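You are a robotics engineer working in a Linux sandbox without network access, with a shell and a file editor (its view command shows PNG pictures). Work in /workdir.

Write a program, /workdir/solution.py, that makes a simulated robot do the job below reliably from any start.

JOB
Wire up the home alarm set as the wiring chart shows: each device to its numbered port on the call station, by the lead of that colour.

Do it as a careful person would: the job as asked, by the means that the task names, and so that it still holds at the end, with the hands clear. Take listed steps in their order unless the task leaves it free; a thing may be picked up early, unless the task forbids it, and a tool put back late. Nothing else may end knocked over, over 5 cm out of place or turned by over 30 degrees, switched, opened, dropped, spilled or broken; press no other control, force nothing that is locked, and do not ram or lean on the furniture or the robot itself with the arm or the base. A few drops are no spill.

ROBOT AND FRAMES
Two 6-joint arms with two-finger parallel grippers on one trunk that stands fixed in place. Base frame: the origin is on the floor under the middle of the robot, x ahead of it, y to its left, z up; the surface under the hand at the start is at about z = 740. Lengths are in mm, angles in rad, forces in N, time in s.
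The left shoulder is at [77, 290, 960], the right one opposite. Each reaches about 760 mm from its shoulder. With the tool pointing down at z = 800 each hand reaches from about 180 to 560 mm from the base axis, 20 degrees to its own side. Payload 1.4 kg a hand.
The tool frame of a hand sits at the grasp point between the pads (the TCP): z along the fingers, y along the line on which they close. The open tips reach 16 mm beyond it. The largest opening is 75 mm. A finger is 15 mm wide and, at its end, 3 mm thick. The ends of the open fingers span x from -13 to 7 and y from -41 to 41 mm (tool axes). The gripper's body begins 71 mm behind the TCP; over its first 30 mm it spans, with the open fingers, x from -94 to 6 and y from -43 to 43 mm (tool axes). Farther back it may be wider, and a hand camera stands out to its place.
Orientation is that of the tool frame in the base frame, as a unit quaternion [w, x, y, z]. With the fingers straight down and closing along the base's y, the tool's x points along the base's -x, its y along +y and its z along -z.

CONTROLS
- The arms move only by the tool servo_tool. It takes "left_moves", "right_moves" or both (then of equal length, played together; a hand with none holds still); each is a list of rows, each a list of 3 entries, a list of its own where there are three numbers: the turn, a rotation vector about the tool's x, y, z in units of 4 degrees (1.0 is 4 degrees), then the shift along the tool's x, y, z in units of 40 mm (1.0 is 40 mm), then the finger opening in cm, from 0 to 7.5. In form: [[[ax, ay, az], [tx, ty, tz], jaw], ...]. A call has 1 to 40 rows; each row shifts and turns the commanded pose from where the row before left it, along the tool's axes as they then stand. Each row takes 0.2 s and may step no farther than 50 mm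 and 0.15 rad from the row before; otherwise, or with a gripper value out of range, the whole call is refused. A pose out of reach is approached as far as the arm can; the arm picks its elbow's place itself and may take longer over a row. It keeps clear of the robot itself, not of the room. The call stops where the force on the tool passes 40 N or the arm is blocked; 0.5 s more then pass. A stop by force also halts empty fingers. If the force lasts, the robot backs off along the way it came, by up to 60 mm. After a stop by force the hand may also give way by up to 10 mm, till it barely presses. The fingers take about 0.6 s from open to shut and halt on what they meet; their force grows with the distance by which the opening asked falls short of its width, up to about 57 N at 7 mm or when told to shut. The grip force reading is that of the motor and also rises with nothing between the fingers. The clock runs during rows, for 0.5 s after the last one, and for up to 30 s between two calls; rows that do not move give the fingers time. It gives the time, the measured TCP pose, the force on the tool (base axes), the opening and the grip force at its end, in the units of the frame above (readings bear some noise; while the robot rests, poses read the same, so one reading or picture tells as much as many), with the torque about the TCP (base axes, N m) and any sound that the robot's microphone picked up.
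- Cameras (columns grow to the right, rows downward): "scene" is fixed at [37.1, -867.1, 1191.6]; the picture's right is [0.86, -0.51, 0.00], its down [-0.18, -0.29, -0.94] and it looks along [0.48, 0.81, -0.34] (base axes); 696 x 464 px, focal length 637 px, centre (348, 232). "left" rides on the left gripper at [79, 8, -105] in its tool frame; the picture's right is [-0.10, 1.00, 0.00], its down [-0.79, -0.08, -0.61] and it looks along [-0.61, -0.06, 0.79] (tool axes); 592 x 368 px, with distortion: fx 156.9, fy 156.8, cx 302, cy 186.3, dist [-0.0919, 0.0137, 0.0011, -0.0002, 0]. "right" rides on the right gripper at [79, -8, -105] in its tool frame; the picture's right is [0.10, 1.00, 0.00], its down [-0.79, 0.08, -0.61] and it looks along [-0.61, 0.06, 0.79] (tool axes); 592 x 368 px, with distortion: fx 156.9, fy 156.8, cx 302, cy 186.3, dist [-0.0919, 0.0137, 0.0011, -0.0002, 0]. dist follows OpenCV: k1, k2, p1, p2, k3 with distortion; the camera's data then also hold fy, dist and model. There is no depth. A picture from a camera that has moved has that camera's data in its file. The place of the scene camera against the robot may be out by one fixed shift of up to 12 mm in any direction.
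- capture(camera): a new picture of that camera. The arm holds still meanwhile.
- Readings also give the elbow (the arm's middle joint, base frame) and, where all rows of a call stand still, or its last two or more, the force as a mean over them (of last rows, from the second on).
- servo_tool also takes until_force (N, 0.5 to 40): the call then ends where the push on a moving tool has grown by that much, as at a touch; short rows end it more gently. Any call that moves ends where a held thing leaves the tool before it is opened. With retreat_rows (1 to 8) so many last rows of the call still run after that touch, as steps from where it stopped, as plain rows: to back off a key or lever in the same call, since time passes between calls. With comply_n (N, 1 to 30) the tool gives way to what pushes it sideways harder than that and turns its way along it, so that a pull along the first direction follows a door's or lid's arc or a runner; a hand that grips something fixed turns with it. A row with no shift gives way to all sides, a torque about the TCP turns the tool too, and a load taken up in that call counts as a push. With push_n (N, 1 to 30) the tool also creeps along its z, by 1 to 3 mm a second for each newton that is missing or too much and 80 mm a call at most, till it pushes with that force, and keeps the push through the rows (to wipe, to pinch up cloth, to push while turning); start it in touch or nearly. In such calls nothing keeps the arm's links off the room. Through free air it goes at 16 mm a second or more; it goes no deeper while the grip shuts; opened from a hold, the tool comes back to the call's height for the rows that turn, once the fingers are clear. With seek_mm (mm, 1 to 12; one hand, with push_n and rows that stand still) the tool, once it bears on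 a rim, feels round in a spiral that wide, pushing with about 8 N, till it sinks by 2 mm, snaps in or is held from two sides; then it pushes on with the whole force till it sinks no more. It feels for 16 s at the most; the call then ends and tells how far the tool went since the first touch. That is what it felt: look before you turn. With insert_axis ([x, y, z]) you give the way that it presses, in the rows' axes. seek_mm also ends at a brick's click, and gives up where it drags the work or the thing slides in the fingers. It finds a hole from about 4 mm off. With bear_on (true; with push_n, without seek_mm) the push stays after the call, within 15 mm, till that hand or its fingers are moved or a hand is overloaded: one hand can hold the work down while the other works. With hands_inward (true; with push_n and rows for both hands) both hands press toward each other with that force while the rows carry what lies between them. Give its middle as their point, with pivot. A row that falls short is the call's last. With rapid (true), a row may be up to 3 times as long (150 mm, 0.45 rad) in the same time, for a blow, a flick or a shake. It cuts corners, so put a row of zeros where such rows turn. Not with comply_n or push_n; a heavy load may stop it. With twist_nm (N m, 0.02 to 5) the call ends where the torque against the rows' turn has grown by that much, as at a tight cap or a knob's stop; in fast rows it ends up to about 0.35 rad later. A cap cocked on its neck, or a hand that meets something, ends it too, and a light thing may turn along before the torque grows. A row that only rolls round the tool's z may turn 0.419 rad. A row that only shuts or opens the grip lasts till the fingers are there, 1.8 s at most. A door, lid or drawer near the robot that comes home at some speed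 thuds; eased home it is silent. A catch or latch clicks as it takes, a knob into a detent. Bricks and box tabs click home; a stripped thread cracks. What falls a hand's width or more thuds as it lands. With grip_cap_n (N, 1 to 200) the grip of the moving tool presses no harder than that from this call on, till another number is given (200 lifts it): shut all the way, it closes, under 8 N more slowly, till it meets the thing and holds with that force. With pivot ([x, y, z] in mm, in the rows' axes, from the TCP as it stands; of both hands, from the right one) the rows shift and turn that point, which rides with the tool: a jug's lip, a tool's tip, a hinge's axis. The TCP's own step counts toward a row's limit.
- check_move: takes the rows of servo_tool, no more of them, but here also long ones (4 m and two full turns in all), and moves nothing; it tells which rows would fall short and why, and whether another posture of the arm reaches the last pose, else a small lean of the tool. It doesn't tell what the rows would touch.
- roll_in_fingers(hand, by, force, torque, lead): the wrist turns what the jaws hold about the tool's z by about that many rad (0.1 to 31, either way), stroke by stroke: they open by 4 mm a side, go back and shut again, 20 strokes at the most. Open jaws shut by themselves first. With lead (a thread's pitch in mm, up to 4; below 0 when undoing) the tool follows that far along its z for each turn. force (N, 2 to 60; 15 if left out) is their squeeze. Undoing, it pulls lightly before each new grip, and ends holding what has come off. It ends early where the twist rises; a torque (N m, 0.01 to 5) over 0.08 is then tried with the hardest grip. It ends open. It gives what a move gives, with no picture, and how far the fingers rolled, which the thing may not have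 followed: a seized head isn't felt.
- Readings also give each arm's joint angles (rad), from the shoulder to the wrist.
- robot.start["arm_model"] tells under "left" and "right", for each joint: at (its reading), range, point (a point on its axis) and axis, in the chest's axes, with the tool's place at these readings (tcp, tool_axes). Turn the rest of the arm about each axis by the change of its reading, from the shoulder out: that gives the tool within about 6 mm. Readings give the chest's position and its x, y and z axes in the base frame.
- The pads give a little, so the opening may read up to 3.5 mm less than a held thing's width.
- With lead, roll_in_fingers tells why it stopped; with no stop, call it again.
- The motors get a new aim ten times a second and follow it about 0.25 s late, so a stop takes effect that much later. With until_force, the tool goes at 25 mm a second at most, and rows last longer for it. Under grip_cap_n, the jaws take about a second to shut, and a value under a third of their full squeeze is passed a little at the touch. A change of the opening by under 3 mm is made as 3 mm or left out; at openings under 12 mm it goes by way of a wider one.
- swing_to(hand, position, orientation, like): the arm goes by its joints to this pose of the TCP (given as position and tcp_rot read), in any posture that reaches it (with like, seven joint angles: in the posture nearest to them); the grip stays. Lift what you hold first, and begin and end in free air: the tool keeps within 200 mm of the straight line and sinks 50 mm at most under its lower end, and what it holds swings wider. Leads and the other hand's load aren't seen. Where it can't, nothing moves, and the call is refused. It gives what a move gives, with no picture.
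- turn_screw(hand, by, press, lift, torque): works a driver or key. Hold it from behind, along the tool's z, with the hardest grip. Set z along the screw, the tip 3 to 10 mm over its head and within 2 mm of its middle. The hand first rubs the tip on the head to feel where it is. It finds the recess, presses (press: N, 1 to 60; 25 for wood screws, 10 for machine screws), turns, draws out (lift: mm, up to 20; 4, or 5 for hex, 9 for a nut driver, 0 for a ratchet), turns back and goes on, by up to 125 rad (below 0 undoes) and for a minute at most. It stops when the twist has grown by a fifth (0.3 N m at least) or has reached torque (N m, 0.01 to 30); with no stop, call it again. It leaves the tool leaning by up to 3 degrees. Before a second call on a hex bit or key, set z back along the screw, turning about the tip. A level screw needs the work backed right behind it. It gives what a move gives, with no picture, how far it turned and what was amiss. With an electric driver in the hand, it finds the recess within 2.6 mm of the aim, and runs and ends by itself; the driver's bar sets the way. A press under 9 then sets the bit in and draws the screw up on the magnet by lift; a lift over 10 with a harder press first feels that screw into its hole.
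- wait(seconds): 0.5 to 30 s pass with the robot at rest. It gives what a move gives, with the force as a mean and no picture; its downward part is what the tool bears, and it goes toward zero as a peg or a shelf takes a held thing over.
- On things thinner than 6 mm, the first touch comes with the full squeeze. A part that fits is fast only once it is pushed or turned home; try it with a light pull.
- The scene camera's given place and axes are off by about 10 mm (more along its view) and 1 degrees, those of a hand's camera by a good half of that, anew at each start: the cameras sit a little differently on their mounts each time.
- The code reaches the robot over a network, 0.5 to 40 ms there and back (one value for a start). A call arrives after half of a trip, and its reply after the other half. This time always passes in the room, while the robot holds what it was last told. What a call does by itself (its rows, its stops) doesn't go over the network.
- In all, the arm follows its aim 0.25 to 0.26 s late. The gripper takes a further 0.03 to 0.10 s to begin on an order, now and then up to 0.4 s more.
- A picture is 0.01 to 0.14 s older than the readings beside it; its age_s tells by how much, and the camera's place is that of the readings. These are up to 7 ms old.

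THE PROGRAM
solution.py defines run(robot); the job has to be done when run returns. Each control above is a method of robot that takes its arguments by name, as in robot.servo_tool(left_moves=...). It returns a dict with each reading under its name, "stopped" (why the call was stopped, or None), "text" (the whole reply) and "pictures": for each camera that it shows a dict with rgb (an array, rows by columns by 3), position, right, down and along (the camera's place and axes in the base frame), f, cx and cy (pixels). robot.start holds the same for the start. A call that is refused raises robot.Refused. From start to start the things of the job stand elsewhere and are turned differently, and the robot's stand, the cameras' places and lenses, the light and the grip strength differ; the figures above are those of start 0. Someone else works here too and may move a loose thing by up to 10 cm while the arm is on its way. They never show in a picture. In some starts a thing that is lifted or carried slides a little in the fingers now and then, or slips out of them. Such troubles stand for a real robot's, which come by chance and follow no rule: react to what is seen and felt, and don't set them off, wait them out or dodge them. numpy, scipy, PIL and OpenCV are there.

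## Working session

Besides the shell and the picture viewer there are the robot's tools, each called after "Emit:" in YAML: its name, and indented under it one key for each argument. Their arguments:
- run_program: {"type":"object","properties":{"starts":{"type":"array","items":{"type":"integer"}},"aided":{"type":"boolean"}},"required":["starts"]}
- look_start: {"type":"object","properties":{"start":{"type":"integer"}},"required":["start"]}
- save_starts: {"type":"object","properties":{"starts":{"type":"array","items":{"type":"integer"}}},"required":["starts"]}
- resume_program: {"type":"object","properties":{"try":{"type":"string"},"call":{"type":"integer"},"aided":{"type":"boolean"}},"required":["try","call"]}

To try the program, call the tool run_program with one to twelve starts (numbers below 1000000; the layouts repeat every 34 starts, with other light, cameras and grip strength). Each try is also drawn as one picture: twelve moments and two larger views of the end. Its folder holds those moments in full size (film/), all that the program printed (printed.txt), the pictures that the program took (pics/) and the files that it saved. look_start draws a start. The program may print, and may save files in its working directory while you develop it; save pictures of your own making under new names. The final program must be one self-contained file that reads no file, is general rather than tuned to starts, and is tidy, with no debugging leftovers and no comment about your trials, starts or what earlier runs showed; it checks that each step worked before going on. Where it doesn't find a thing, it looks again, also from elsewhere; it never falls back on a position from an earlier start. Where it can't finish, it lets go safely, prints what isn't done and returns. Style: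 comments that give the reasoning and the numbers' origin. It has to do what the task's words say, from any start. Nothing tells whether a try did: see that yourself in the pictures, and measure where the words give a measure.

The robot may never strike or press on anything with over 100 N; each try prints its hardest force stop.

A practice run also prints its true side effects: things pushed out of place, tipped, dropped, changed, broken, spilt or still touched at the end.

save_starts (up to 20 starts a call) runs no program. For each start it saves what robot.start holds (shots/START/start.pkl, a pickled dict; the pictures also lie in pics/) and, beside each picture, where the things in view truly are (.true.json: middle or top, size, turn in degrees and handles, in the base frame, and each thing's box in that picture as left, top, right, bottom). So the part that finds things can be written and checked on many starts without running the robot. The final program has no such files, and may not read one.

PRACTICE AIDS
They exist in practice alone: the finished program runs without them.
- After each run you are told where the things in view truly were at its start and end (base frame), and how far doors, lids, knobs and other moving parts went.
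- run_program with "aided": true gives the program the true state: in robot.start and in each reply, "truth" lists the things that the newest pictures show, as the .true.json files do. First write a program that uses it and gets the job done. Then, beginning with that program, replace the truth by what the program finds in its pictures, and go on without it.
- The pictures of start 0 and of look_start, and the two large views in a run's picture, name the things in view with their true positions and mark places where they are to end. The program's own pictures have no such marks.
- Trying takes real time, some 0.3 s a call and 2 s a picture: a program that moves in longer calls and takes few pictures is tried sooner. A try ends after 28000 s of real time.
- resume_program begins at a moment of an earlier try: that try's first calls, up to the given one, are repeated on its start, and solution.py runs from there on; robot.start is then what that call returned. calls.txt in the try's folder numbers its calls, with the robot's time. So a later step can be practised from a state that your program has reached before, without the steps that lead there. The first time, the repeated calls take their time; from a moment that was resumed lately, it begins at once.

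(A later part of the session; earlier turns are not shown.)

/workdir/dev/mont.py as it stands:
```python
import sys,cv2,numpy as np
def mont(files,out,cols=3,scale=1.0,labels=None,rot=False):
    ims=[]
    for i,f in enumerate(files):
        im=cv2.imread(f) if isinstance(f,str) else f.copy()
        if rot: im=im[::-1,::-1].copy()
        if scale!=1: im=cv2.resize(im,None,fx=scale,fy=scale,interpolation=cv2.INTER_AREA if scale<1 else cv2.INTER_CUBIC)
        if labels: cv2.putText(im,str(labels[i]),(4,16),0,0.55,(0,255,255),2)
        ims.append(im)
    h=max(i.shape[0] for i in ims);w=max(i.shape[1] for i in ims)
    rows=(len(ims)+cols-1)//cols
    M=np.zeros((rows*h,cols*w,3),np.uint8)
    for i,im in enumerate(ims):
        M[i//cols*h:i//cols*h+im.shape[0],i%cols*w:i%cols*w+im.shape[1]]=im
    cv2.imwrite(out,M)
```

View /workdir/view/m0.png

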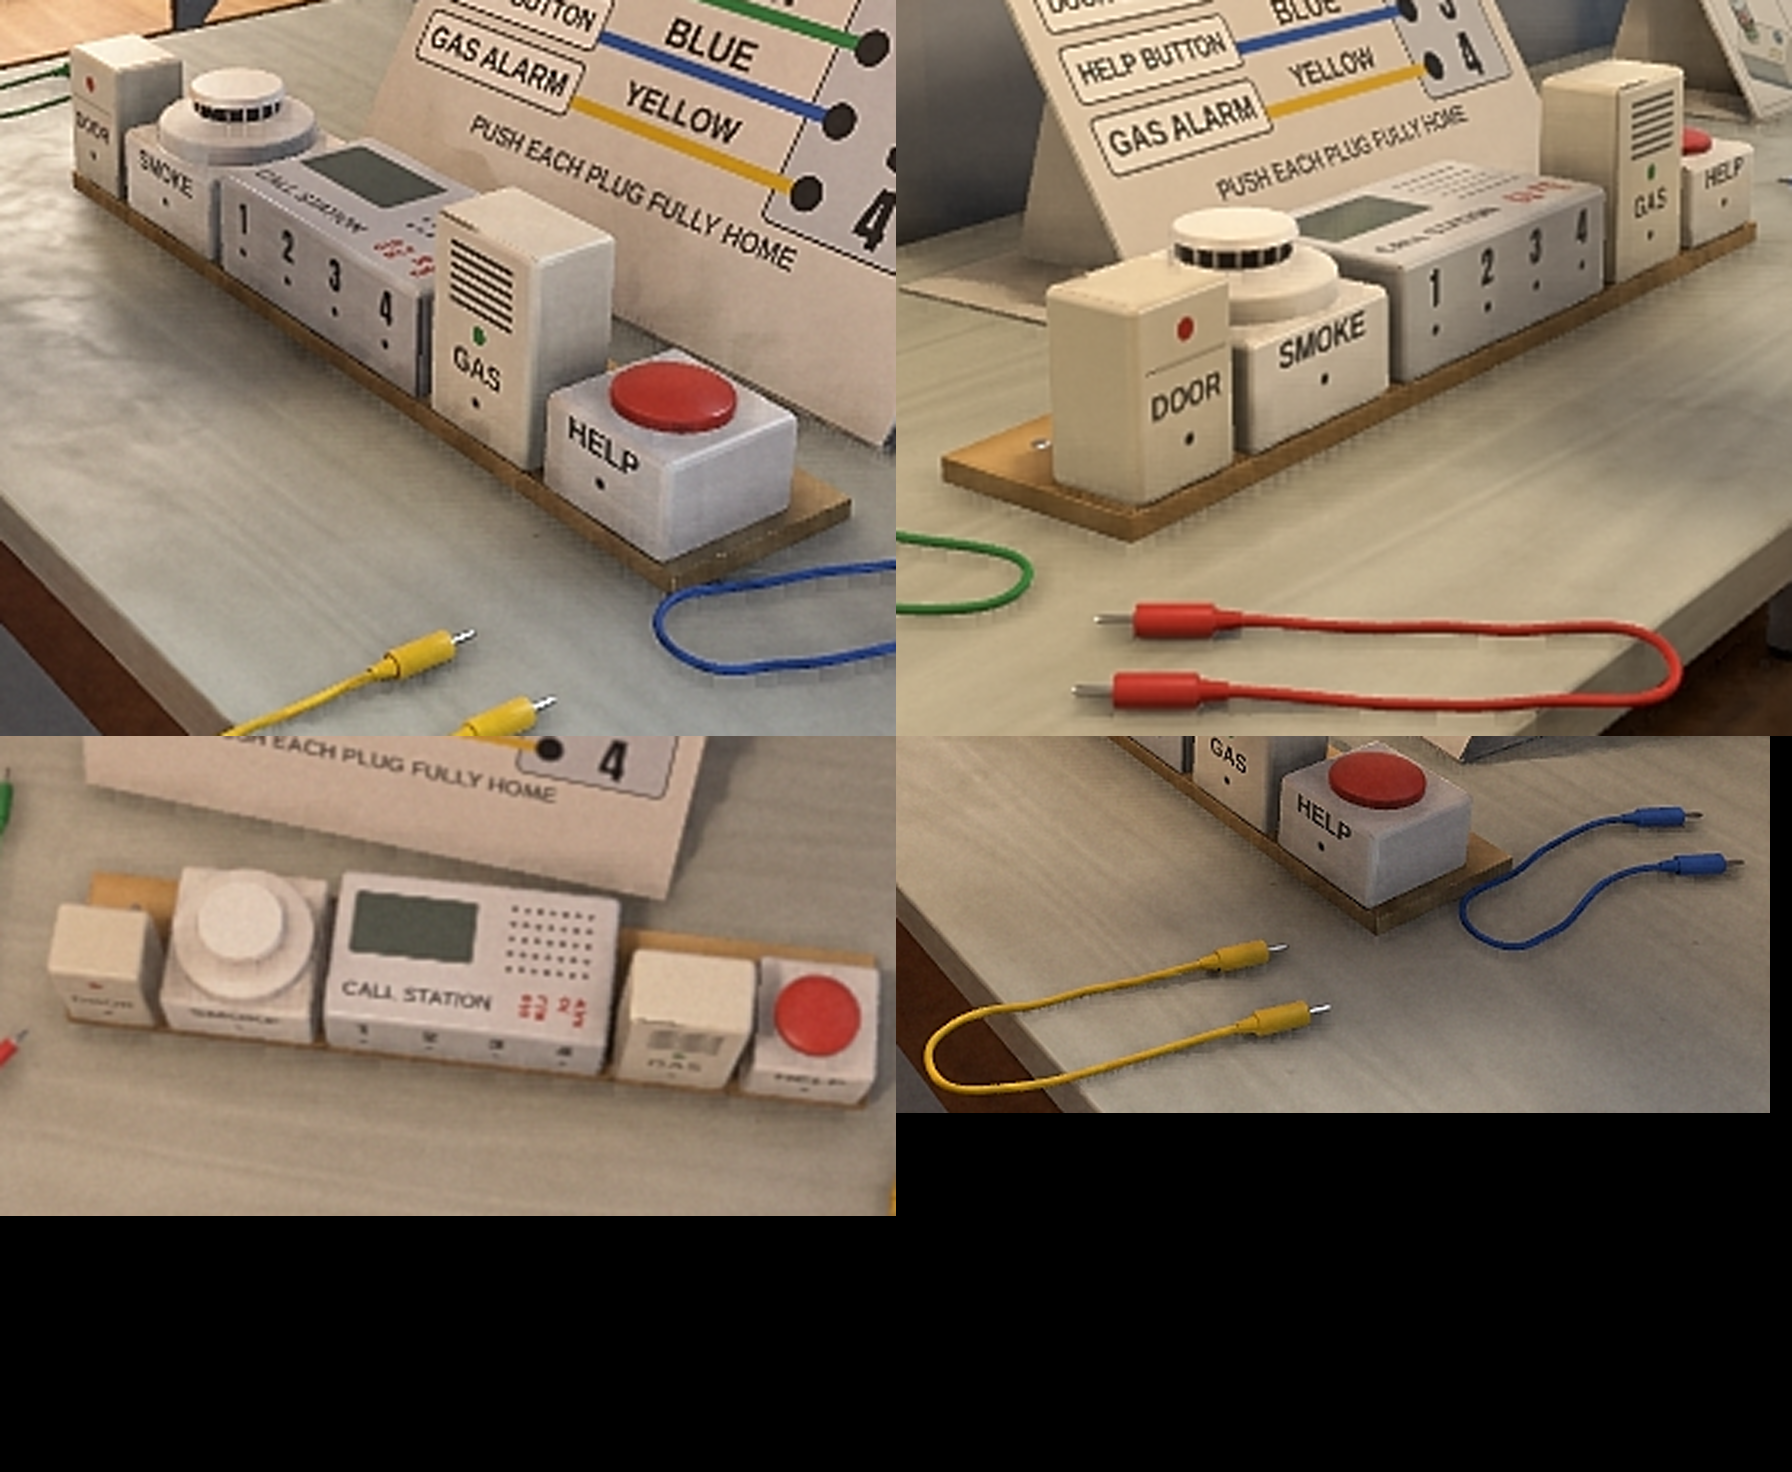

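```bash
cd /workdir; cat > dev/geo.py <<'E'
import numpy as np, cv2, pickle, json
from scipy.spatial.transform import Rotation as Rot
def ray(p,u,v):
    K=np.array([[p['f'],0,p['cx']],[0,p.get('fy',p['f']),p['cy']],[0,0,1]])
    n=cv2.undistortPointsIter(np.array([[[u,v]]],float),K,np.array(p.get('dist',[0]*5),float),None,None,(3,100,1e-9)).ravel()
    return n[0]*np.array(p['right'])+n[1]*np.array(p['down'])+np.array(p['along'])
def onz(p,u,v,z):
    r=ray(p,u,v); o=np.array(p['position']); return o+r*(z-o[2])/r[2]
E
python3 -c "
import sys;sys.path.insert(0,'dev')
from geo import *
d=pickle.load(open('shots/6/start.pkl','rb'));p=d['scene']
for n,(u,v) in dict(fl=(75,188),fr=(668,597),br=(851,516)).items(): print(n,onz(p,260+u/3.2,170+v/3.2,740))
d=pickle.load(open('shots/13/start.pkl','rb'));p=d['scene']
for n,(u,v) in dict(fl=(1132,541),bl=(943,478),fr=(1756,238)).items(): print(n,onz(p,190+(u-896)/3.2,180+v/3.2,740))
d=pickle.load(open('shots/0/start.pkl','rb'));p=d['scene']
for n,(u,v) in dict(fr=(397,364),br=(465,346),tl=(110,228)).items(): print(n,onz(p,u,v,740))
for i in range(0,40,4):
    d=pickle.load(open(f'shots/{i}/start.pkl','rb'))
    print(i,[ (d[c]['f'],d[c]['cx'],d[c]['cy'],list(d[c]['dist'][:2]),d[c]['rgb'].shape) for c in ['left','right']],d['scene']['f'],d['scene']['rgb'].shape)
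    for c in ['left','right']:
        q=d[c+'_tcp_rot'];R=Rot.from_quat([q[1],q[2],q[3],q[0]]).as_matrix()
        print('   ',np.round(R.T@(d[c]['position']-np.array(d[c+'_position'])),1),np.round(R.T@d[c]['along'],3),np.round(R.T@d[c]['right'],3))
"
cat > solution.py <<'E'
import numpy as np, pickle, time
from scipy.spatial.transform import Rotation as Rot
def RQ(q): return Rot.from_quat([q[1],q[2],q[3],q[0]]).as_matrix()
DOWN=np.diag([-1.,1,-1])
def ori(head,tilt):
    return Rot.from_euler('z',head,degrees=True).as_matrix()@Rot.from_euler('y',-tilt,degrees=True).as_matrix()@DOWN
def rows(p0,R0,p1,R1,jaw,step=30,n=None):
    rv=Rot.from_matrix(R0.T@R1).as_rotvec()
    if n is None: n=max(1,int(np.ceil(max(np.linalg.norm(p1-p0)/step,np.linalg.norm(rv)/0.12))))
    out=[];R=R0
    for i in range(n):
        out.append([list(np.degrees(rv/n)/4),list(R.T@(p1-p0)/n/40),jaw/10]);R=R@Rot.from_rotvec(rv/n).as_matrix()
    return out
def run(robot):
    s=robot.start
    cmd={h:(np.array(s[h+'_position']),RQ(s[h+'_tcp_rot'])) for h in ['left','right']}
    log=[]
    def go(h,p,head,tilt,jaw=75,cap=True):
        p=np.array(p,float);R=ori(head,tilt)
        t=time.time()
        r=robot.servo_tool(**{h+'_moves':rows(*cmd[h],p,R,jaw)})
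        cmd[h]=(p,R)
        print(h,p,head,tilt,'err',np.round(np.array(r[h+'_position'])-p,1),np.round(np.degrees(Rot.from_matrix(RQ(r[h+'_tcp_rot'])@R.T).as_rotvec()),1),r['stopped'],r[h+'_force'],r['time'],list(r['pictures']) if 'pictures' in r else None,round(time.time()-t,2))
        if not log: print(r['text'],r.keys())
        log.append(r)
        if cap:
            t=time.time()
            c=robot.capture(camera=h);log.append(c)
            if len(log)==2: print(c['text'],c.keys(),time.time()-t)
    go('right',[330,-300,950],0,20)
    go('left',[330,100,950],0,20)
    go('left',[360,100,880],0,30)
    go('left',[400,100,820],0,30)
    go('left',[420,100,790],0,30,12)
    go('left',[420,0,790],0,30,12)
    go('left',[420,0,790],0,20,0)
    go('left',[330,300,900],0,30,40)
    go('left',[380,300,800],19,30,40)
    go('right',[400,-200,820],0,30)
    go('right',[420,-100,790],0,30,12)
    log.append(robot.capture(camera='scene'))
    pickle.dump(log,open('log.pkl','wb'))
E
```

```text
Traceback (most recent call last):
  File "<string>", line 4, in <module>
    d=pickle.load(open('shots/6/start.pkl','rb'));p=d['scene']
                                                    ~^^^^^^^^^
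KeyError: 'scene'
```

```bash
cd /workdir; python3 -c "
import sys;sys.path.insert(0,'dev')
from geo import *
d=pickle.load(open('shots/6/start.pkl','rb'));print(d.keys());p=d['pictures']['scene']
for n,(u,v) in dict(fl=(75,188),fr=(668,597),br=(851,516)).items(): print(n,onz(p,260+u/3.2,170+v/3.2,740))
d=pickle.load(open('shots/13/start.pkl','rb'));p=d['pictures']['scene']
for n,(u,v) in dict(fl=(1132,541),bl=(943,478),fr=(1756,238)).items(): print(n,onz(p,190+(u-896)/3.2,180+v/3.2,740))
d=pickle.load(open('shots/0/start.pkl','rb'));p=d['pictures']['scene']
for n,(u,v) in dict(fr=(397,364),br=(465,346),tl=(110,228)).items(): print(n,onz(p,u,v,740))
for i in range(0,40,4):
    d=pickle.load(open(f'shots/{i}/start.pkl','rb'));d.update(d['pictures'])
    print(i,[ (d[c]['f'],d[c]['cx'],d[c]['cy'],d[c]['dist'][:2].tolist(),d[c]['rgb'].shape) for c in ['left','right']],d['scene']['f'],d['scene']['rgb'].shape)
    for c in ['left','right']:
        q=d[c+'_tcp_rot'];R=Rot.from_quat([q[1],q[2],q[3],q[0]]).as_matrix()
        print('   ',np.round(R.T@(d[c]['position']-np.array(d[c+'_position'])),1),np.round(R.T@d[c]['along'],3),np.round(R.T@d[c]['right'],3))
"
```

```text
dict_keys(['stopped', 'text', 'time', 'left_position', 'left_tcp_rot', 'left_force', 'left_ft_torque', 'left_grip_width', 'left_finger_force', 'left_joint angles', 'left_elbow', 'right_position', 'right_tcp_rot', 'right_force', 'right_ft_torque', 'right_grip_width', 'right_finger_force', 'right_joint angles', 'right_elbow', 'chest position', 'chest axes', 'pictures', 'arm_model'])
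fl [475.34857227 269.46952756 740.        ]
fr [ 481.90308917 -265.47842788  740.        ]
br [ 597.14849071 -264.91561407  740.        ]
fl [555.62273941 293.31323365 740.        ]
bl [671.69856472 292.07007064 740.        ]
fr [ 567.37175394 -296.20428101  740.        ]
fr [ 468.04195313 -275.03412304  740.        ]
br [ 575.64835289 -285.50663904  740.        ]
tl [257.60394434 471.60935272 740.        ]
0 [(156.9, 302.0, 186.3, [-0.0919, 0.0137], (368, 592, 3)), (156.9, 302.0, 186.3, [-0.0919, 0.0137], (368, 592, 3))] 637.4 (464, 696, 3)
    [  79.5    7.8 -105.5] [-0.609 -0.059  0.791] [-0.099  0.995 -0.001]
    [  79.6   -7.1 -104.6] [-0.61  0.06  0.79] [0.099 0.995 0.001]
4 [(156.9, 302.0, 186.3, [-0.0919, 0.0137], (368, 592, 3)), (156.9, 302.0, 186.3, [-0.0919, 0.0137], (368, 592, 3))] 637.4 (464, 696, 3)
    [  79.3    7.5 -105.3] [-0.609 -0.058  0.791] [-0.095  0.996 -0.   ]
    [  79.2   -7.3 -104.5] [-0.608  0.059  0.792] [0.098 0.995 0.001]
8 [(156.9, 302.0, 186.3, [-0.0919, 0.0137], (368, 592, 3)), (156.9, 302.0, 186.3, [-0.0919, 0.0137], (368, 592, 3))] 617.1 (464, 696, 3)
    [  79.     7.9 -105.5] [-0.609 -0.059  0.791] [-0.098  0.995 -0.001]
    [  78.7   -8.1 -104.4] [-0.609  0.06   0.791] [ 0.098  0.995 -0.   ]
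12 [(156.9, 302.0, 186.3, [-0.0919, 0.0137], (368, 592, 3)), (156.9, 302.0, 186.3, [-0.0919, 0.0137], (368, 592, 3))] 571.2 (464, 696, 3)
    [  79.3    8.2 -105.2] [-0.609 -0.061  0.791] [-0.098  0.995  0.001]
    [  78.5   -7.7 -104.4] [-0.61   0.059  0.79 ] [0.097 0.995 0.   ]
16 [(156.9, 302.0, 186.3, [-0.0919, 0.0137], (368, 592, 3)), (156.9, 302.0, 186.3, [-0.0919, 0.0137], (368, 592, 3))] 637.4 (464, 696, 3)
    [  79.4    8.1 -105.3] [-0.609 -0.061  0.791] [-0.098  0.995  0.   ]
    [  79.    -7.4 -104.4] [-0.609  0.059  0.791] [0.097 0.995 0.   ]
20 [(156.9, 302.0, 186.3, [-0.0919, 0.0137], (368, 592, 3)), (156.9, 302.0, 186.3, [-0.0919, 0.0137], (368, 592, 3))] 610.8 (464, 696, 3)
    [  79.6    7.6 -105.5] [-0.609 -0.057  0.791] [-0.096  0.995 -0.002]
    [  79.6   -7.6 -104.7] [-0.609  0.061  0.791] [ 0.098  0.995 -0.001]
24 [(156.9, 302.0, 186.3, [-0.0919, 0.0137], (368, 592, 3)), (156.9, 302.0, 186.3, [-0.0919, 0.0137], (368, 592, 3))] 637.4 (464, 696, 3)
    [  78.7    7.9 -105.6] [-0.608 -0.059  0.791] [-0.098  0.995 -0.001]
    [  79.1   -8.1 -104.5] [-0.609  0.06   0.791] [ 0.096  0.995 -0.001]
28 [(156.9, 302.0, 186.3, [-0.0919, 0.0137], (368, 592, 3)), (156.9, 302.0, 186.3, [-0.0919, 0.0137], (368, 592, 3))] 637.4 (464, 696, 3)
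    [  78.7    8.  -105.6] [-0.608 -0.06   0.792] [-0.099  0.995  0.   ]
    [  78.7   -8.  -104.6] [-0.609  0.058  0.791] [0.096 0.995 0.001]
32 [(156.9, 302.0, 186.3, [-0.0919, 0.0137], (368, 592, 3)), (156.9, 302.0, 186.3, [-0.0919, 0.0137], (368, 592, 3))] 601.5 (464, 696, 3)
    [  79.7    7.6 -105.3] [-0.609 -0.061  0.79 ] [-0.098  0.995  0.002]
    [  79.2   -6.6 -104.4] [-0.609  0.059  0.791] [0.097 0.995 0.001]
36 [(156.9, 302.0, 186.3, [-0.0919, 0.0137], (368, 592, 3)), (156.9, 302.0, 186.3, [-0.0919, 0.0137], (368, 592, 3))] 631.0 (464, 696, 3)
    [  79.2    8.  -105.6] [-0.608 -0.059  0.792] [-0.096  0.995  0.001]
    [  78.6   -8.1 -104.6] [-0.609  0.061  0.791] [ 0.099  0.995 -0.   ]
```

```bash
cd /workdir; sed -i 's/\[420,/[410,/' solution.py; sed -i "s/go('left',\[410,0,790\],0,20,0)/go('left',[400,0,790],0,20,0)/" solution.py
```

```text
(no output)
```

Emit:
run_program:
  starts: [0]
  aided: true

```text
start 0: the program ran to its end; ended at 16 s after 23 calls; force stops 0; side effects: none; picture: runs/004_start0/film.png
truly, at the start (base frame, mm): green lead middle [483.0, 311.0, 743.0]; green plug middle [567.0, 359.0, 746.0], turned -57.0 degrees; red lead middle [293.0, 310.0, 742.0]; red plug middle [402.0, 301.0, 746.0], turned -109.0 degrees; red plug middle [385.0, 251.0, 746.0], turned -109.0 degrees; yellow lead middle [296.0, -213.0, 742.0]; yellow plug middle [405.0, -217.0, 746.0], turned -105.0 degrees; yellow plug middle [391.0, -267.0, 746.0], turned -105.0 degrees; blue lead middle [517.0, -450.0, 743.0]; blue plug middle [618.0, -407.0, 746.0], turned -81.0 degrees; blue plug middle [626.0, -458.0, 746.0], turned -81.0 degrees
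truly, at the end (base frame, mm): green lead middle [483.0, 311.0, 743.0]; green plug middle [567.0, 359.0, 746.0], turned -57.0 degrees; green plug middle [595.0, 315.0, 746.0], turned -57.0 degrees; red lead middle [293.0, 310.0, 742.0]; red plug middle [402.0, 301.0, 746.0], turned -109.0 degrees; red plug middle [385.0, 251.0, 746.0], turned -109.0 degrees; yellow lead middle [296.0, -213.0, 742.0]; yellow plug middle [405.0, -217.0, 746.0], turned -105.0 degrees; yellow plug middle [391.0, -267.0, 746.0], turned -105.0 degrees; blue lead middle [517.0, -450.0, 743.0]; blue plug middle [618.0, -407.0, 746.0], turned -81.0 degrees; blue plug middle [626.0, -458.0, 746.0], turned -81.0 degrees; wiring chart middle [732.0, -122.0, 873.0], turned -83.0 degrees; chestnut bar middle [495.0, 680.0, 748.0], turned -2.0 degrees; mist baffle middle [475.0, -530.0, 754.0], turned -90.0 degrees
right [ 330. -300.  950.] 0 20 err [-5.7 -0.2 -1. ] [-0.5  2.4 -1.8] None [3.1, 1.2, 1.0] 1.7 [] 1.85
time: 1.7
left_position: [305.1, 129.0, 991.1]
left_tcp_rot: [0.0, 0.007, 1.0, -0.009]
left_force: [-0.9, -0.6, -0.4]
left_ft_torque: [0.01, 0.0, 0.02]
left_grip_width: 75.0
left_finger_force: 0.1
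left_joint angles: [0.529, 0.239, 0.0, 1.513, 1.382, 1.555, 0.515]
left_elbow: [130.9, 258.2, 1217.1]
right_position: [324.3, -300.2, 949.0]
right_tcp_rot: [0.153, 0.015, 0.988, -0.007]
right_force: [3.1, 1.2, 1.0]
right_ft_torque: [-0.03, 0.06, -0.06]
right_grip_width: 75.0
right_finger_force: 0.0
right_joint angles: [0.007, -0.14, 0.0, 2.07, 0.902, 1.592, 0.035]
right_elbow: [42.9, -300.0, 1220.8]
right joints allow a turn about the tool's z of: [2.094, -2.094]
chest position: [0.1, -0.0, 959.8]
chest axes: [[1.0, 0.0, 0.0], [0.0, 1.0, 0.0], [0.0, 0.0, 1.0]] dict_keys(['stopped', 'text', 'time', 'left_position', 'left_tcp_rot', 'left_force', 'left_ft_torque', 'left_grip_width', 'left_finger_force', 'left_joint angles', 'left_elbow', 'right_position', 'right_tcp_rot', 'right_force', 'right_ft_torque', 'right_grip_width', 'right_finger_force', 'right_joint angles', 'right_elbow', "right joints allow a turn about the tool's z of", 'chest position', 'chest axes', 'truth', 'pictures'])
taken dict_keys(['stopped', 'text', 'taken', 'truth', 'pictures']) 1.1908578872680664
left [330. 100. 950.] 0 20 err [-8.3  2.9 -3.7] [ 0.8  4.  -1. ] None [4.6, -2.6, 1.1] 2.9 [] 1.71
left [360. 100. 880.] 0 30 err [-6.5  1.3  7.3] [-0.4  1.9  0.2] None [0.8, 0.6, 1.1] 4.0 [] 1.33
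left [400. 100. 820.] 0 30 err [-6.2  2.6  4.8] [0.8 0.8 0.6] None [-0.4, 0.5, 1.2] 5.1 [] 1.52
left [410. 100. 790.] 0 30 err [-3.8  1.   6.5] [0.4 0.2 0.6] None [-1.8, -0.3, 1.6] 6.0 [] 1.25
left [410.   0. 790.] 0 30 err [ 1.3 -1.9  5.4] [-1.8 -0.6 -1.3] None [-3.7, 4.8, 1.0] 7.3 [] 1.87
left [400.   0. 790.] 0 20 err [ 4.6 -3.2  7.6] [-0.6 -3.1 -0.7] None [-5.5, 4.1, 0.9] 8.3 [] 1.16
left [330. 300. 900.] 0 30 err [8.8 1.9 3.9] [ 0.6 -1.2  1.5] None [3.5, -0.8, 0.0] 11.1 [] 3.01
left [380. 300. 800.] 19 30 err [-11.3   0.   -0.1] [-0.1  2.6 -1.9] None [-1.2, 1.6, 0.0] 12.4 [] 1.43
right [ 400. -200.  820.] 0 30 err [-3.5 -0.5  3.9] [0.1 1.1 0.9] None [-0.5, -0.9, 2.6] 14.2 [] 2.21
right [ 410. -100.  790.] 0 30 err [-3.9  0.2  2.7] [0.5 0.2 1.6] None [-3.3, -4.1, 1.6] 15.6 [] 1.5
```

```bash
cd /workdir; ls -R runs/004_start0 | head -70; cat runs/004_start0/calls.txt | cut -c1-200 | head; python3 -c "
import sys;sys.path.insert(0,'dev')
from mont import *
import pickle
L=pickle.load(open('runs/004_start0/log.pkl','rb'))
ims=[p['rgb'][:,:,::-1] for r in L for p in r['pictures'].values()]
mont(ims[1:10],'view/m0.png',3,1.0,rot=True,labels=range(1,10))
mont([ims[4],ims[6]],'view/m1.png',1,2.0,rot=True)
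for r in L[-5:]: print([(t['name'],t['centre']) for t in r['truth']] if isinstance(r['truth'],list) else r['truth'])
"
```

```text
runs/004_start0:
calls.txt
film
film.png
log.pkl
pics
printed.txt
solution.py

runs/004_start0/film:
00_0s.png
01_0s.png
02_5s.png
03_5s.png
04_5s.png
05_11s.png
06_11s.png
07_16s.png
08_16s.png
09_16s.png
10_16s.png
11_16s.png

runs/004_start0/pics:
000_left.json
000_left.png
000_right.json
000_right.png
000_scene.json
000_scene.png
002_right.json
002_right.png
004_left.json
004_left.png
006_left.json
006_left.png
009_left.json
009_left.png
011_left.json
011_left.png
013_left.json
013_left.png
015_left.json
015_left.png
018_left.json
018_left.png
020_left.json
020_left.png
022_right.json
022_right.png
024_right.json
024_right.png
025_scene.json
025_scene.png
1 1.7 s servo_tool
2 1.7 s capture
3 2.9 s servo_tool
4 2.9 s capture
5 4.0 s servo_tool
6 4.0 s capture
7 5.1 s servo_tool
8 5.1 s capture
9 6.0 s servo_tool
10 6.0 s capture
[('green lead', [483.0, 311.0, 743.0]), ('green plug', [567.0, 359.0, 746.0]), ('green plug', [595.0, 315.0, 746.0]), ('red lead', [293.0, 310.0, 742.0]), ('red plug', [402.0, 301.0, 746.0]), ('red plug', [385.0, 251.0, 746.0]), ('yellow lead', [296.0, -213.0, 742.0]), ('yellow plug', [405.0, -217.0, 746.0]), ('yellow plug', [391.0, -267.0, 746.0]), ('blue lead', [517.0, -450.0, 743.0]), ('blue plug', [618.0, -407.0, 746.0]), ('blue plug', [626.0, -458.0, 746.0]), ('wiring chart', [732.0, -122.0, 873.0]), ('medicine cup', [370.0, -540.0, 760.0]), ('mist baffle', [475.0, -530.0, 754.0]), ('chestnut bar', [495.0, 680.0, 748.0])]
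[('green lead', [483.0, 311.0, 743.0]), ('green plug', [567.0, 359.0, 746.0]), ('green plug', [595.0, 315.0, 746.0]), ('red lead', [293.0, 310.0, 742.0]), ('red plug', [402.0, 301.0, 746.0]), ('red plug', [385.0, 251.0, 746.0]), ('yellow lead', [296.0, -213.0, 742.0]), ('yellow plug', [405.0, -217.0, 746.0]), ('yellow plug', [391.0, -267.0, 746.0]), ('blue lead', [517.0, -450.0, 743.0]), ('blue plug', [618.0, -407.0, 746.0]), ('blue plug', [626.0, -458.0, 746.0]), ('wiring chart', [732.0, -122.0, 873.0]), ('mist baffle', [475.0, -530.0, 754.0]), ('chestnut bar', [495.0, 680.0, 748.0])]
[('green lead', [483.0, 311.0, 743.0]), ('green plug', [567.0, 359.0, 746.0]), ('green plug', [595.0, 315.0, 746.0]), ('red lead', [293.0, 310.0, 742.0]), ('red plug', [402.0, 301.0, 746.0]), ('red plug', [385.0, 251.0, 746.0]), ('yellow lead', [296.0, -213.0, 742.0]), ('yellow plug', [405.0, -217.0, 746.0]), ('yellow plug', [391.0, -267.0, 746.0]), ('blue lead', [517.0, -450.0, 743.0]), ('blue plug', [618.0, -407.0, 746.0]), ('blue plug', [626.0, -458.0, 746.0]), ('wiring chart', [732.0, -122.0, 873.0]), ('chestnut bar', [495.0, 680.0, 748.0]), ('mist baffle', [475.0, -530.0, 754.0])]
[('green lead', [483.0, 311.0, 743.0]), ('green plug', [567.0, 359.0, 746.0]), ('green plug', [595.0, 315.0, 746.0]), ('red lead', [293.0, 310.0, 742.0]), ('red plug', [402.0, 301.0, 746.0]), ('red plug', [385.0, 251.0, 746.0]), ('yellow lead', [296.0, -213.0, 742.0]), ('yellow plug', [405.0, -217.0, 746.0]), ('yellow plug', [391.0, -267.0, 746.0]), ('blue lead', [517.0, -450.0, 743.0]), ('blue plug', [618.0, -407.0, 746.0]), ('blue plug', [626.0, -458.0, 746.0]), ('wiring chart', [732.0, -122.0, 873.0]), ('chestnut bar', [495.0, 680.0, 748.0]), ('mist baffle', [475.0, -530.0, 754.0])]
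[('green lead', [483.0, 311.0, 743.0]), ('green plug', [567.0, 359.0, 746.0]), ('green plug', [595.0, 315.0, 746.0]), ('red lead', [293.0, 310.0, 742.0]), ('red plug', [402.0, 301.0, 746.0]), ('red plug', [385.0, 251.0, 746.0]), ('yellow lead', [296.0, -213.0, 742.0]), ('yellow plug', [405.0, -217.0, 746.0]), ('yellow plug', [391.0, -267.0, 746.0]), ('blue lead', [517.0, -450.0, 743.0]), ('blue plug', [618.0, -407.0, 746.0]), ('blue plug', [626.0, -458.0, 746.0]), ('wiring chart', [732.0, -122.0, 873.0]), ('chestnut bar', [495.0, 680.0, 748.0]), ('mist baffle', [475.0, -530.0, 754.0])]
```

View /workdir/view/m0.png

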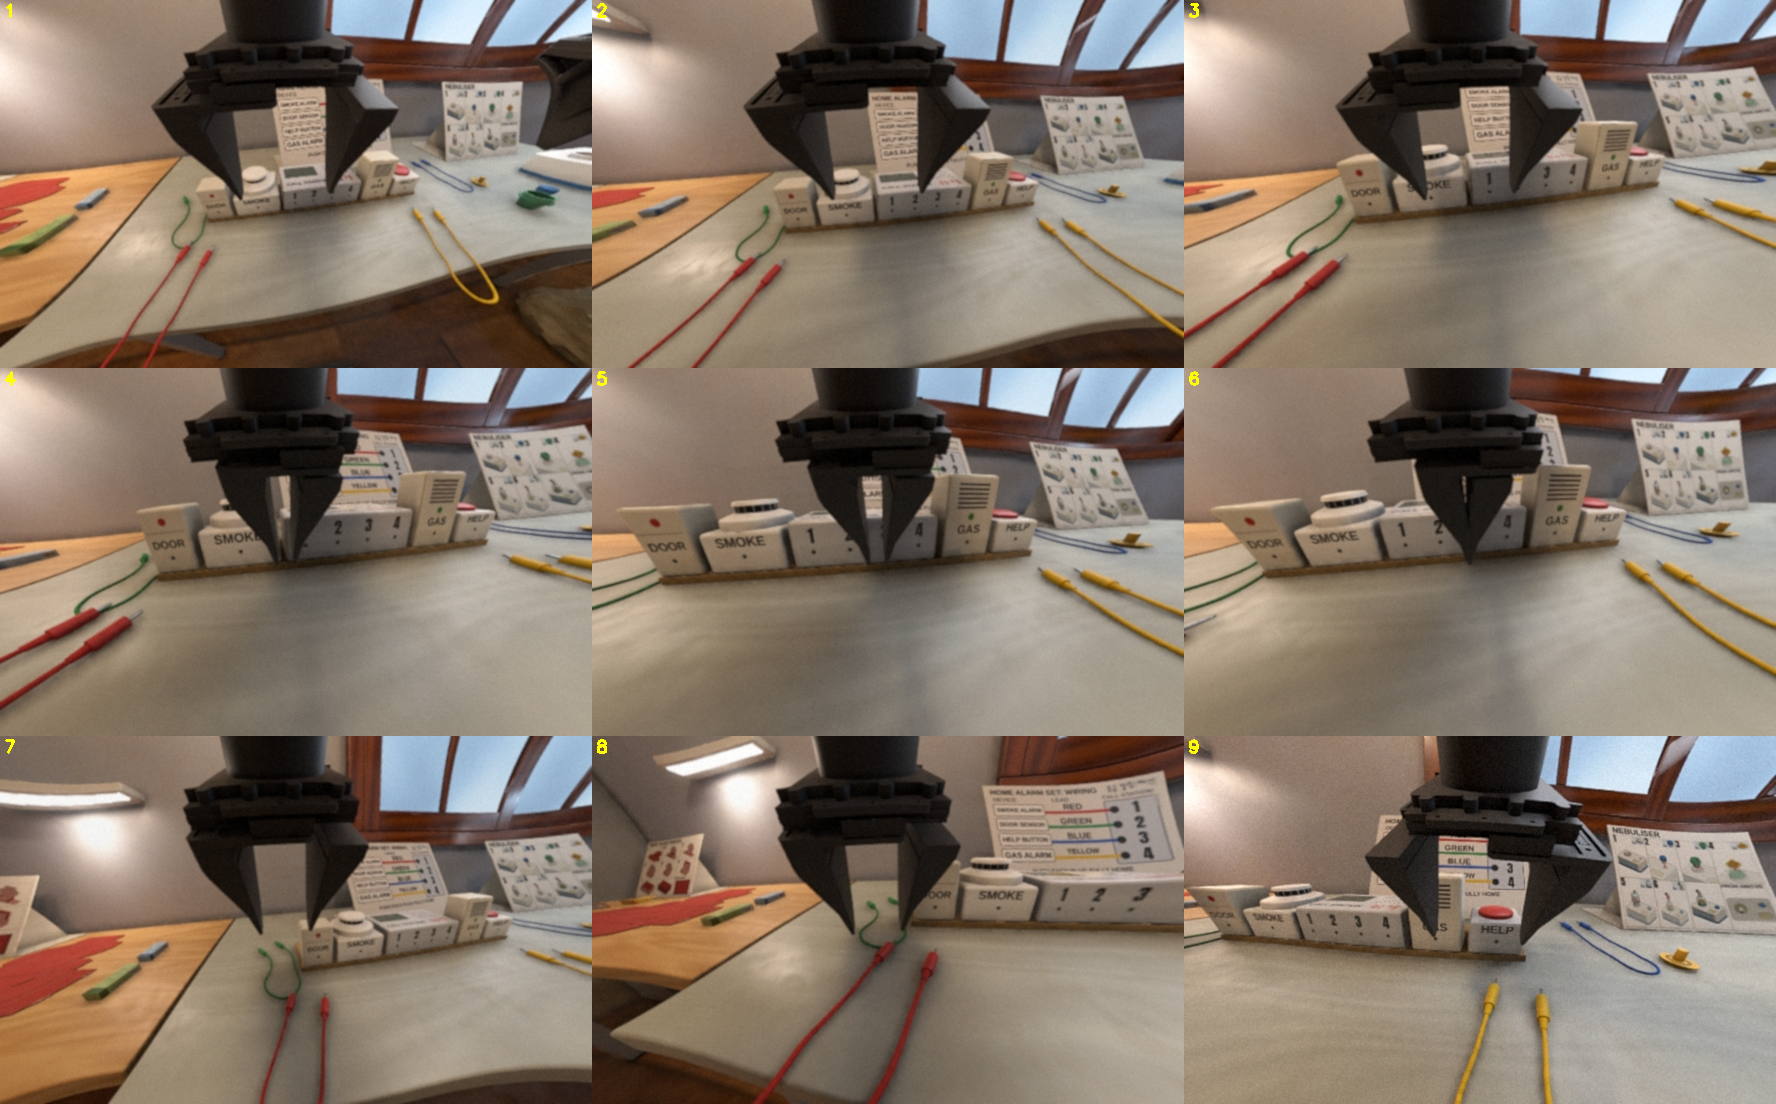

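View /workdir/view/m1.png

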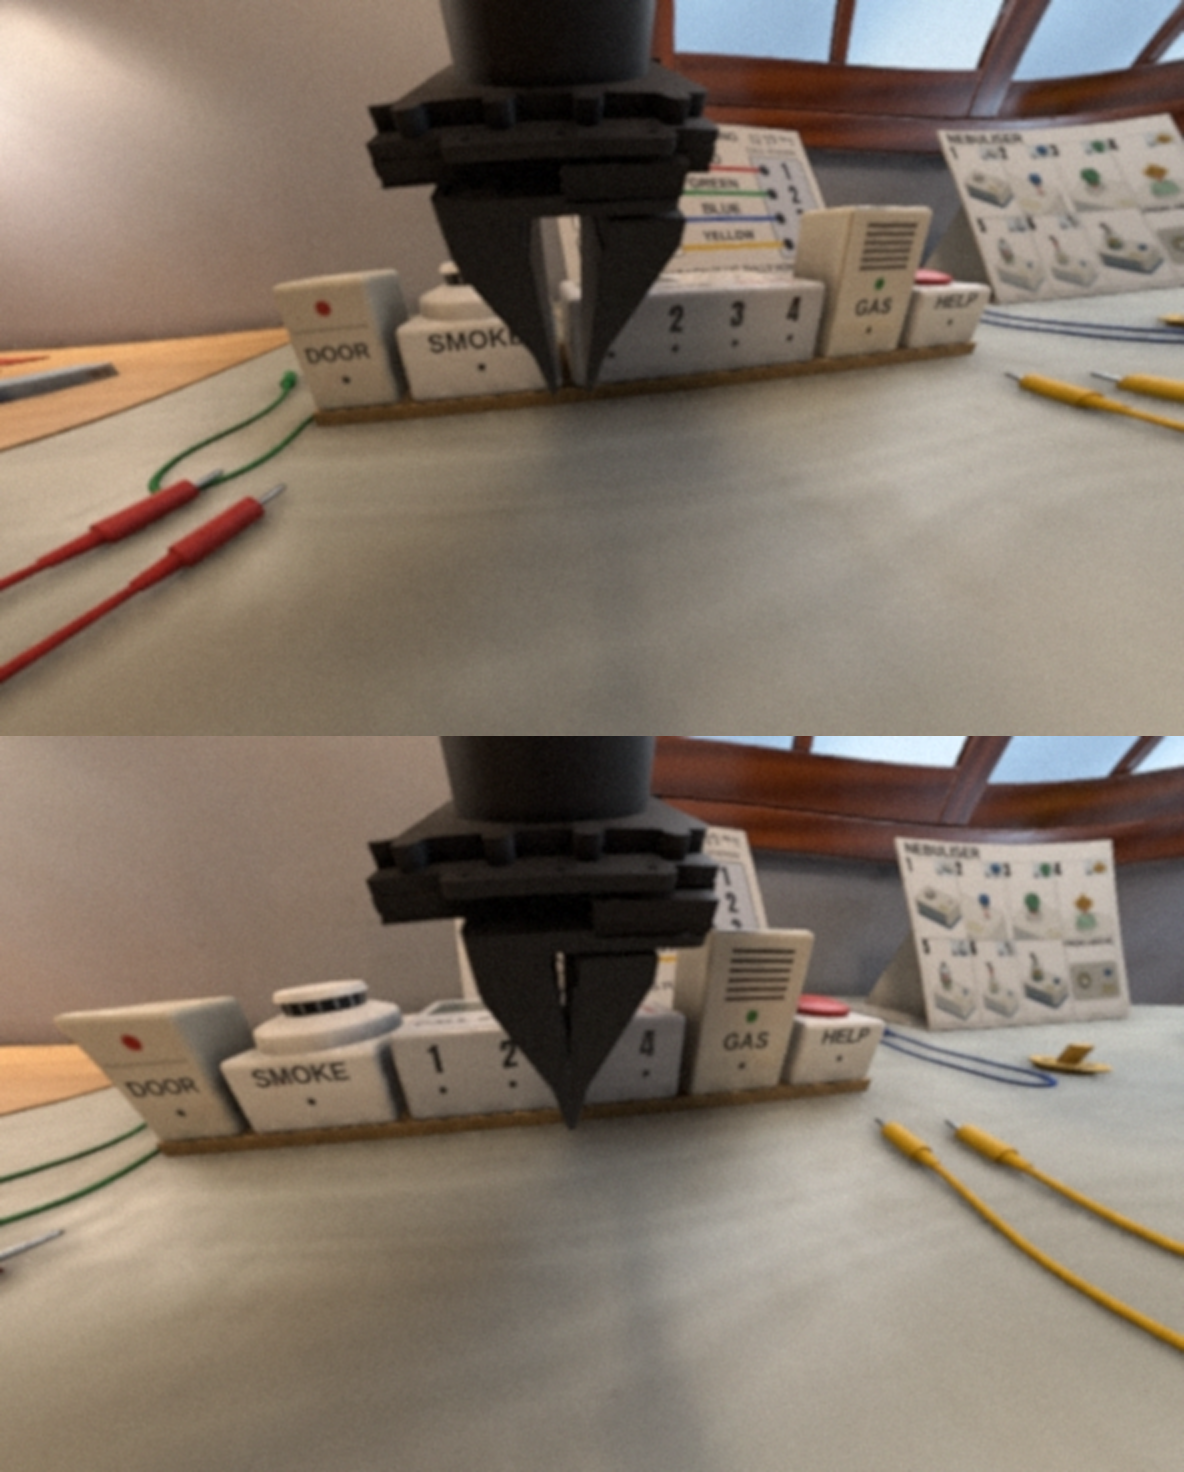

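```bash
cd /workdir; cat >> dev/geo.py <<'E'
np.set_printoptions(suppress=True,linewidth=200,precision=3)
def RQ(q): return Rot.from_quat([q[1],q[2],q[3],q[0]]).as_matrix()
def rv(v): return cv2.Rodrigues(np.asarray(v,float))[0]
def logR(R): return Rot.from_matrix(R).as_rotvec()
DOWN=np.diag([-1.,1,-1])
def ori(head,tilt):
    return Rot.from_euler('z',head,degrees=True).as_matrix()@Rot.from_euler('y',-tilt,degrees=True).as_matrix()@DOWN
J6=[0,1,3,4,5,6]
class Kin:
    def __init__(s,start,h):
        m=start['arm_model'][h];C=np.array(start['chest axes']).T;c=np.array(start['chest position'])
        s.at=np.array(m['at'])[J6];s.rng=np.array(m['range'])[J6]
        s.pt=np.array(m['point'])[J6]@C.T+c;s.ax=np.array(m['axis'])[J6]@C.T;s.ax/=np.linalg.norm(s.ax,axis=1)[:,None]
        s.p0=C@np.array(m['tcp'])+c;s.R0=Rot.from_matrix(C@np.array(m['tool_axes']).T).as_matrix()
    def fk(s,q,jac=False):
        R=np.eye(3);t=np.zeros(3);A=[];P=[]
        for i in range(6):
            A.append(R@s.ax[i]);P.append(R@s.pt[i]+t)
            r=rv(s.ax[i]*(q[i]-s.at[i]));t=R@(s.pt[i]-r@s.pt[i])+t;R=R@r
        p=R@s.p0+t;Rt=R@s.R0
        if jac:
            A=np.array(A);P=np.array(P)
            return p,Rt,np.vstack([np.cross(A,p-P).T,A.T]),A,P
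        return p,Rt
    def ik(s,p,R,q):
        q=np.array(q,float)
        for _ in range(60):
            a,B,J,_,_=s.fk(q,True);e=np.r_[p-a,200*logR(R@B.T)];J[3:]*=200
            d=np.linalg.solve(J.T@J+25*np.eye(6),J.T@e);q+=d*min(1,0.4/max(abs(d).max(),1e-9))
            if abs(e).max()<1e-3:break
        return q
E
python3 -c "
import sys;sys.path.insert(0,'dev')
from geo import *
s=pickle.load(open('shots/0/start.pkl','rb'))
L=[r for r in pickle.load(open('runs/004_start0/log.pkl','rb')) if 'time' in r]
C=[('right',[330,-300,950],0,20),('left',[330,100,950],0,20),('left',[360,100,880],0,30),('left',[400,100,820],0,30),('left',[410,100,790],0,30),('left',[410,0,790],0,30),('left',[400,0,790],0,20),('left',[330,300,900],0,30),('left',[380,300,800],19,30),('right',[400,-200,820],0,30),('right',[410,-100,790],0,30)]
last={h:np.array(s[h+'_joint angles'])[J6] for h in ['left','right']}
for r,(h,p,a,t) in zip(L,C):
    k=Kin(s,h);q=np.array(r[h+'_joint angles'])[J6];P,R=k.fk(q)
    qc=k.ik(np.array(p,float),ori(a,t),q)
    qr=k.ik(np.array(r[h+'_position']),RQ(r[h+'_tcp_rot']),q)
    print(h[0],'fk-read',np.round(P-r[h+'_position'],1),np.round(np.degrees(logR(R@RQ(r[h+'_tcp_rot']).T)),2),'q',q,'dq',np.round(q-last[h],2),'cmd-q',np.round(1000*(qc-qr)))
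    last[h]=q
"
```

```text
r fk-read [ 0.8  0.1 -0. ] [-0.02 -0.16 -0.06] q [ 0.007 -0.14   2.07   0.902  1.592  0.035] dq [-0.47 -0.31  0.59 -0.57  0.01 -0.43] cmd-q [ -6. -17.  16. -41. -20. -34.]
l fk-read [ 0.3 -0.2 -0.2] [ 0.06 -0.04 -0.02] q [0.658 0.152 1.78  0.991 1.747 0.618] dq [ 0.13 -0.09  0.27 -0.39  0.19  0.1 ] cmd-q [  9. -26.  22. -56.  38.  18.]
l fk-read [-0.1  0.2 -0.5] [0.05 0.1  0.06] q [0.661 0.155 2.056 0.531 1.861 0.609] dq [ 0.    0.    0.28 -0.46  0.11 -0.01] cmd-q [  4.  17.  21. -62.  24. -11.]
l fk-read [-0.2  0.1 -0.7] [-0.04  0.07 -0.02] q [0.602 0.379 2.053 0.288 1.864 0.545] dq [-0.06  0.22 -0.   -0.24  0.   -0.06] cmd-q [ -6.  19.   2. -45. -10. -14.]
l fk-read [0.6 0.3 0.3] [ 0.01 -0.08  0.11] q [0.586 0.473 2.051 0.178 1.861 0.531] dq [-0.02  0.09 -0.   -0.11 -0.   -0.01] cmd-q [ -7.  23.  -0. -33. -11. -14.]
l fk-read [ 0.2 -0.1  0. ] [-0.08  0.04 -0.07] q [0.77  0.667 1.728 0.318 1.902 0.682] dq [ 0.18  0.19 -0.32  0.14  0.04  0.15] cmd-q [  6.  26. -30.  41.  25.  22.]
l fk-read [-0.1 -0.  -0.3] [ 0.04 -0.05 -0.14] q [0.756 0.723 1.583 0.525 1.833 0.702] dq [-0.01  0.06 -0.15  0.21 -0.07  0.02] cmd-q [ -9.  31. -30.  49. -27.  11.]
l fk-read [-0.4 -0.2 -0.6] [ 0.02  0.11 -0.01] q [ 0.005 -0.253  2.402  0.45   1.595  0.021] dq [-0.75 -0.98  0.82 -0.08 -0.24 -0.68] cmd-q [ -4. -14.  19.  16. -23. -20.]
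l fk-read [-0.3  0.1 -0.4] [-0.01  0.06  0.05] q [0.047 0.19  2.445 0.056 1.738 0.305] dq [ 0.04  0.44  0.04 -0.39  0.14  0.28] cmd-q [  5.  16.  -2. -53.  22.  33.]
r fk-read [-0.1  0.  -0.4] [-0.05  0.02  0.02] q [0.323 0.236 2.265 0.157 1.716 0.272] dq [ 0.32  0.38  0.2  -0.74  0.12  0.24] cmd-q [  4.  13.  10. -40.  17.  13.]
r fk-read [ 0.2 -0.1  0. ] [ 0.03 -0.03  0.01] q [0.579 0.475 2.072 0.136 1.827 0.494] dq [ 0.26  0.24 -0.19 -0.02  0.11  0.22] cmd-q [  1.  20. -20.   7.  21.  22.]
```

```bash
cd /workdir; python3 -c "
import sys;sys.path.insert(0,'dev')
from geo import *
s=pickle.load(open('shots/0/start.pkl','rb'))
L=[r for r in pickle.load(open('runs/004_start0/log.pkl','rb')) if 'time' in r]
C=[('right',[330,-300,950],0,20),('left',[330,100,950],0,20),('left',[360,100,880],0,30),('left',[400,100,820],0,30),('left',[410,100,790],0,30),('left',[410,0,790],0,30),('left',[400,0,790],0,20),('left',[330,300,900],0,30),('left',[380,300,800],19,30),('right',[400,-200,820],0,30),('right',[410,-100,790],0,30)]
for r,(h,p,a,t) in zip(L,C):
    k=Kin(s,h);q=np.array(r[h+'_joint angles'])[J6];P,R,J,_,_=k.fk(q,True)
    qc=k.ik(np.array(p,float),ori(a,t),q)
    qr=k.ik(np.array(r[h+'_position']),RQ(r[h+'_tcp_rot']),q)
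    tau=J[:3].T@np.array(r[h+'_force'])/1000+J[3:].T@np.array(r[h+'_ft_torque'])
    print(h[0],'cmd-q',np.round(1000*(qc-qr)),'tau',np.round(tau,2),'k',np.round(-tau/(qc-qr)))
"
```

```text
r cmd-q [ -6. -17.  16. -41. -20. -34.] tau [ 0.26 -0.22 -1.07 -0.72 -0.15  0.1 ] k [ 40. -13.  65. -17.  -7.   3.]
l cmd-q [  9. -26.  22. -56.  38.  18.] tau [-0.15 -0.3  -1.62 -1.19  0.09  0.02] k [ 16. -11.  73. -21.  -2.  -1.]
l cmd-q [  4.  17.  21. -62.  24. -11.] tau [-0.35 -0.3  -0.33 -0.04  0.09  0.01] k [96. 18. 16. -1. -4.  1.]
l cmd-q [ -6.  19.   2. -45. -10. -14.] tau [-0.15 -0.29 -0.02  0.13  0.12 -0.  ] k [-23.  15.  10.   3.  12.  -0.]
l cmd-q [ -7.  23.  -0. -33. -11. -14.] tau [ 0.38 -0.31  0.19  0.28 -0.11  0.06] k [ 59.  14. 885.   8. -10.   4.]
l cmd-q [  6.  26. -30.  41.  25.  22.] tau [-0.47  0.52  1.92  1.3   0.16 -0.27] k [ 72. -20.  65. -32.  -6.  12.]
l cmd-q [ -9.  31. -30.  49. -27.  11.] tau [ 0.32  0.65  2.16  1.54 -0.04 -0.24] k [ 35. -21.  71. -32.  -1.  21.]
l cmd-q [ -4. -14.  19.  16. -23. -20.] tau [ 0.18 -0.3  -1.19 -0.9  -0.12  0.09] k [ 46. -21.  63.  56.  -5.   4.]
l cmd-q [  5.  16.  -2. -53.  22.  33.] tau [-0.43  0.29  0.62  0.39  0.23 -0.14] k [ 81. -19. 252.   7. -10.   4.]
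r cmd-q [  4.  13.  10. -40.  17.  13.] tau [-0.17 -0.67 -0.31  0.07  0.11 -0.12] k [39. 51. 31.  2. -7.  9.]
r cmd-q [  1.  20. -20.   7.  21.  22.] tau [-0.71  0.23  1.6   1.05  0.31 -0.21] k [ 740.  -11.   80. -141.  -15.   10.]
```

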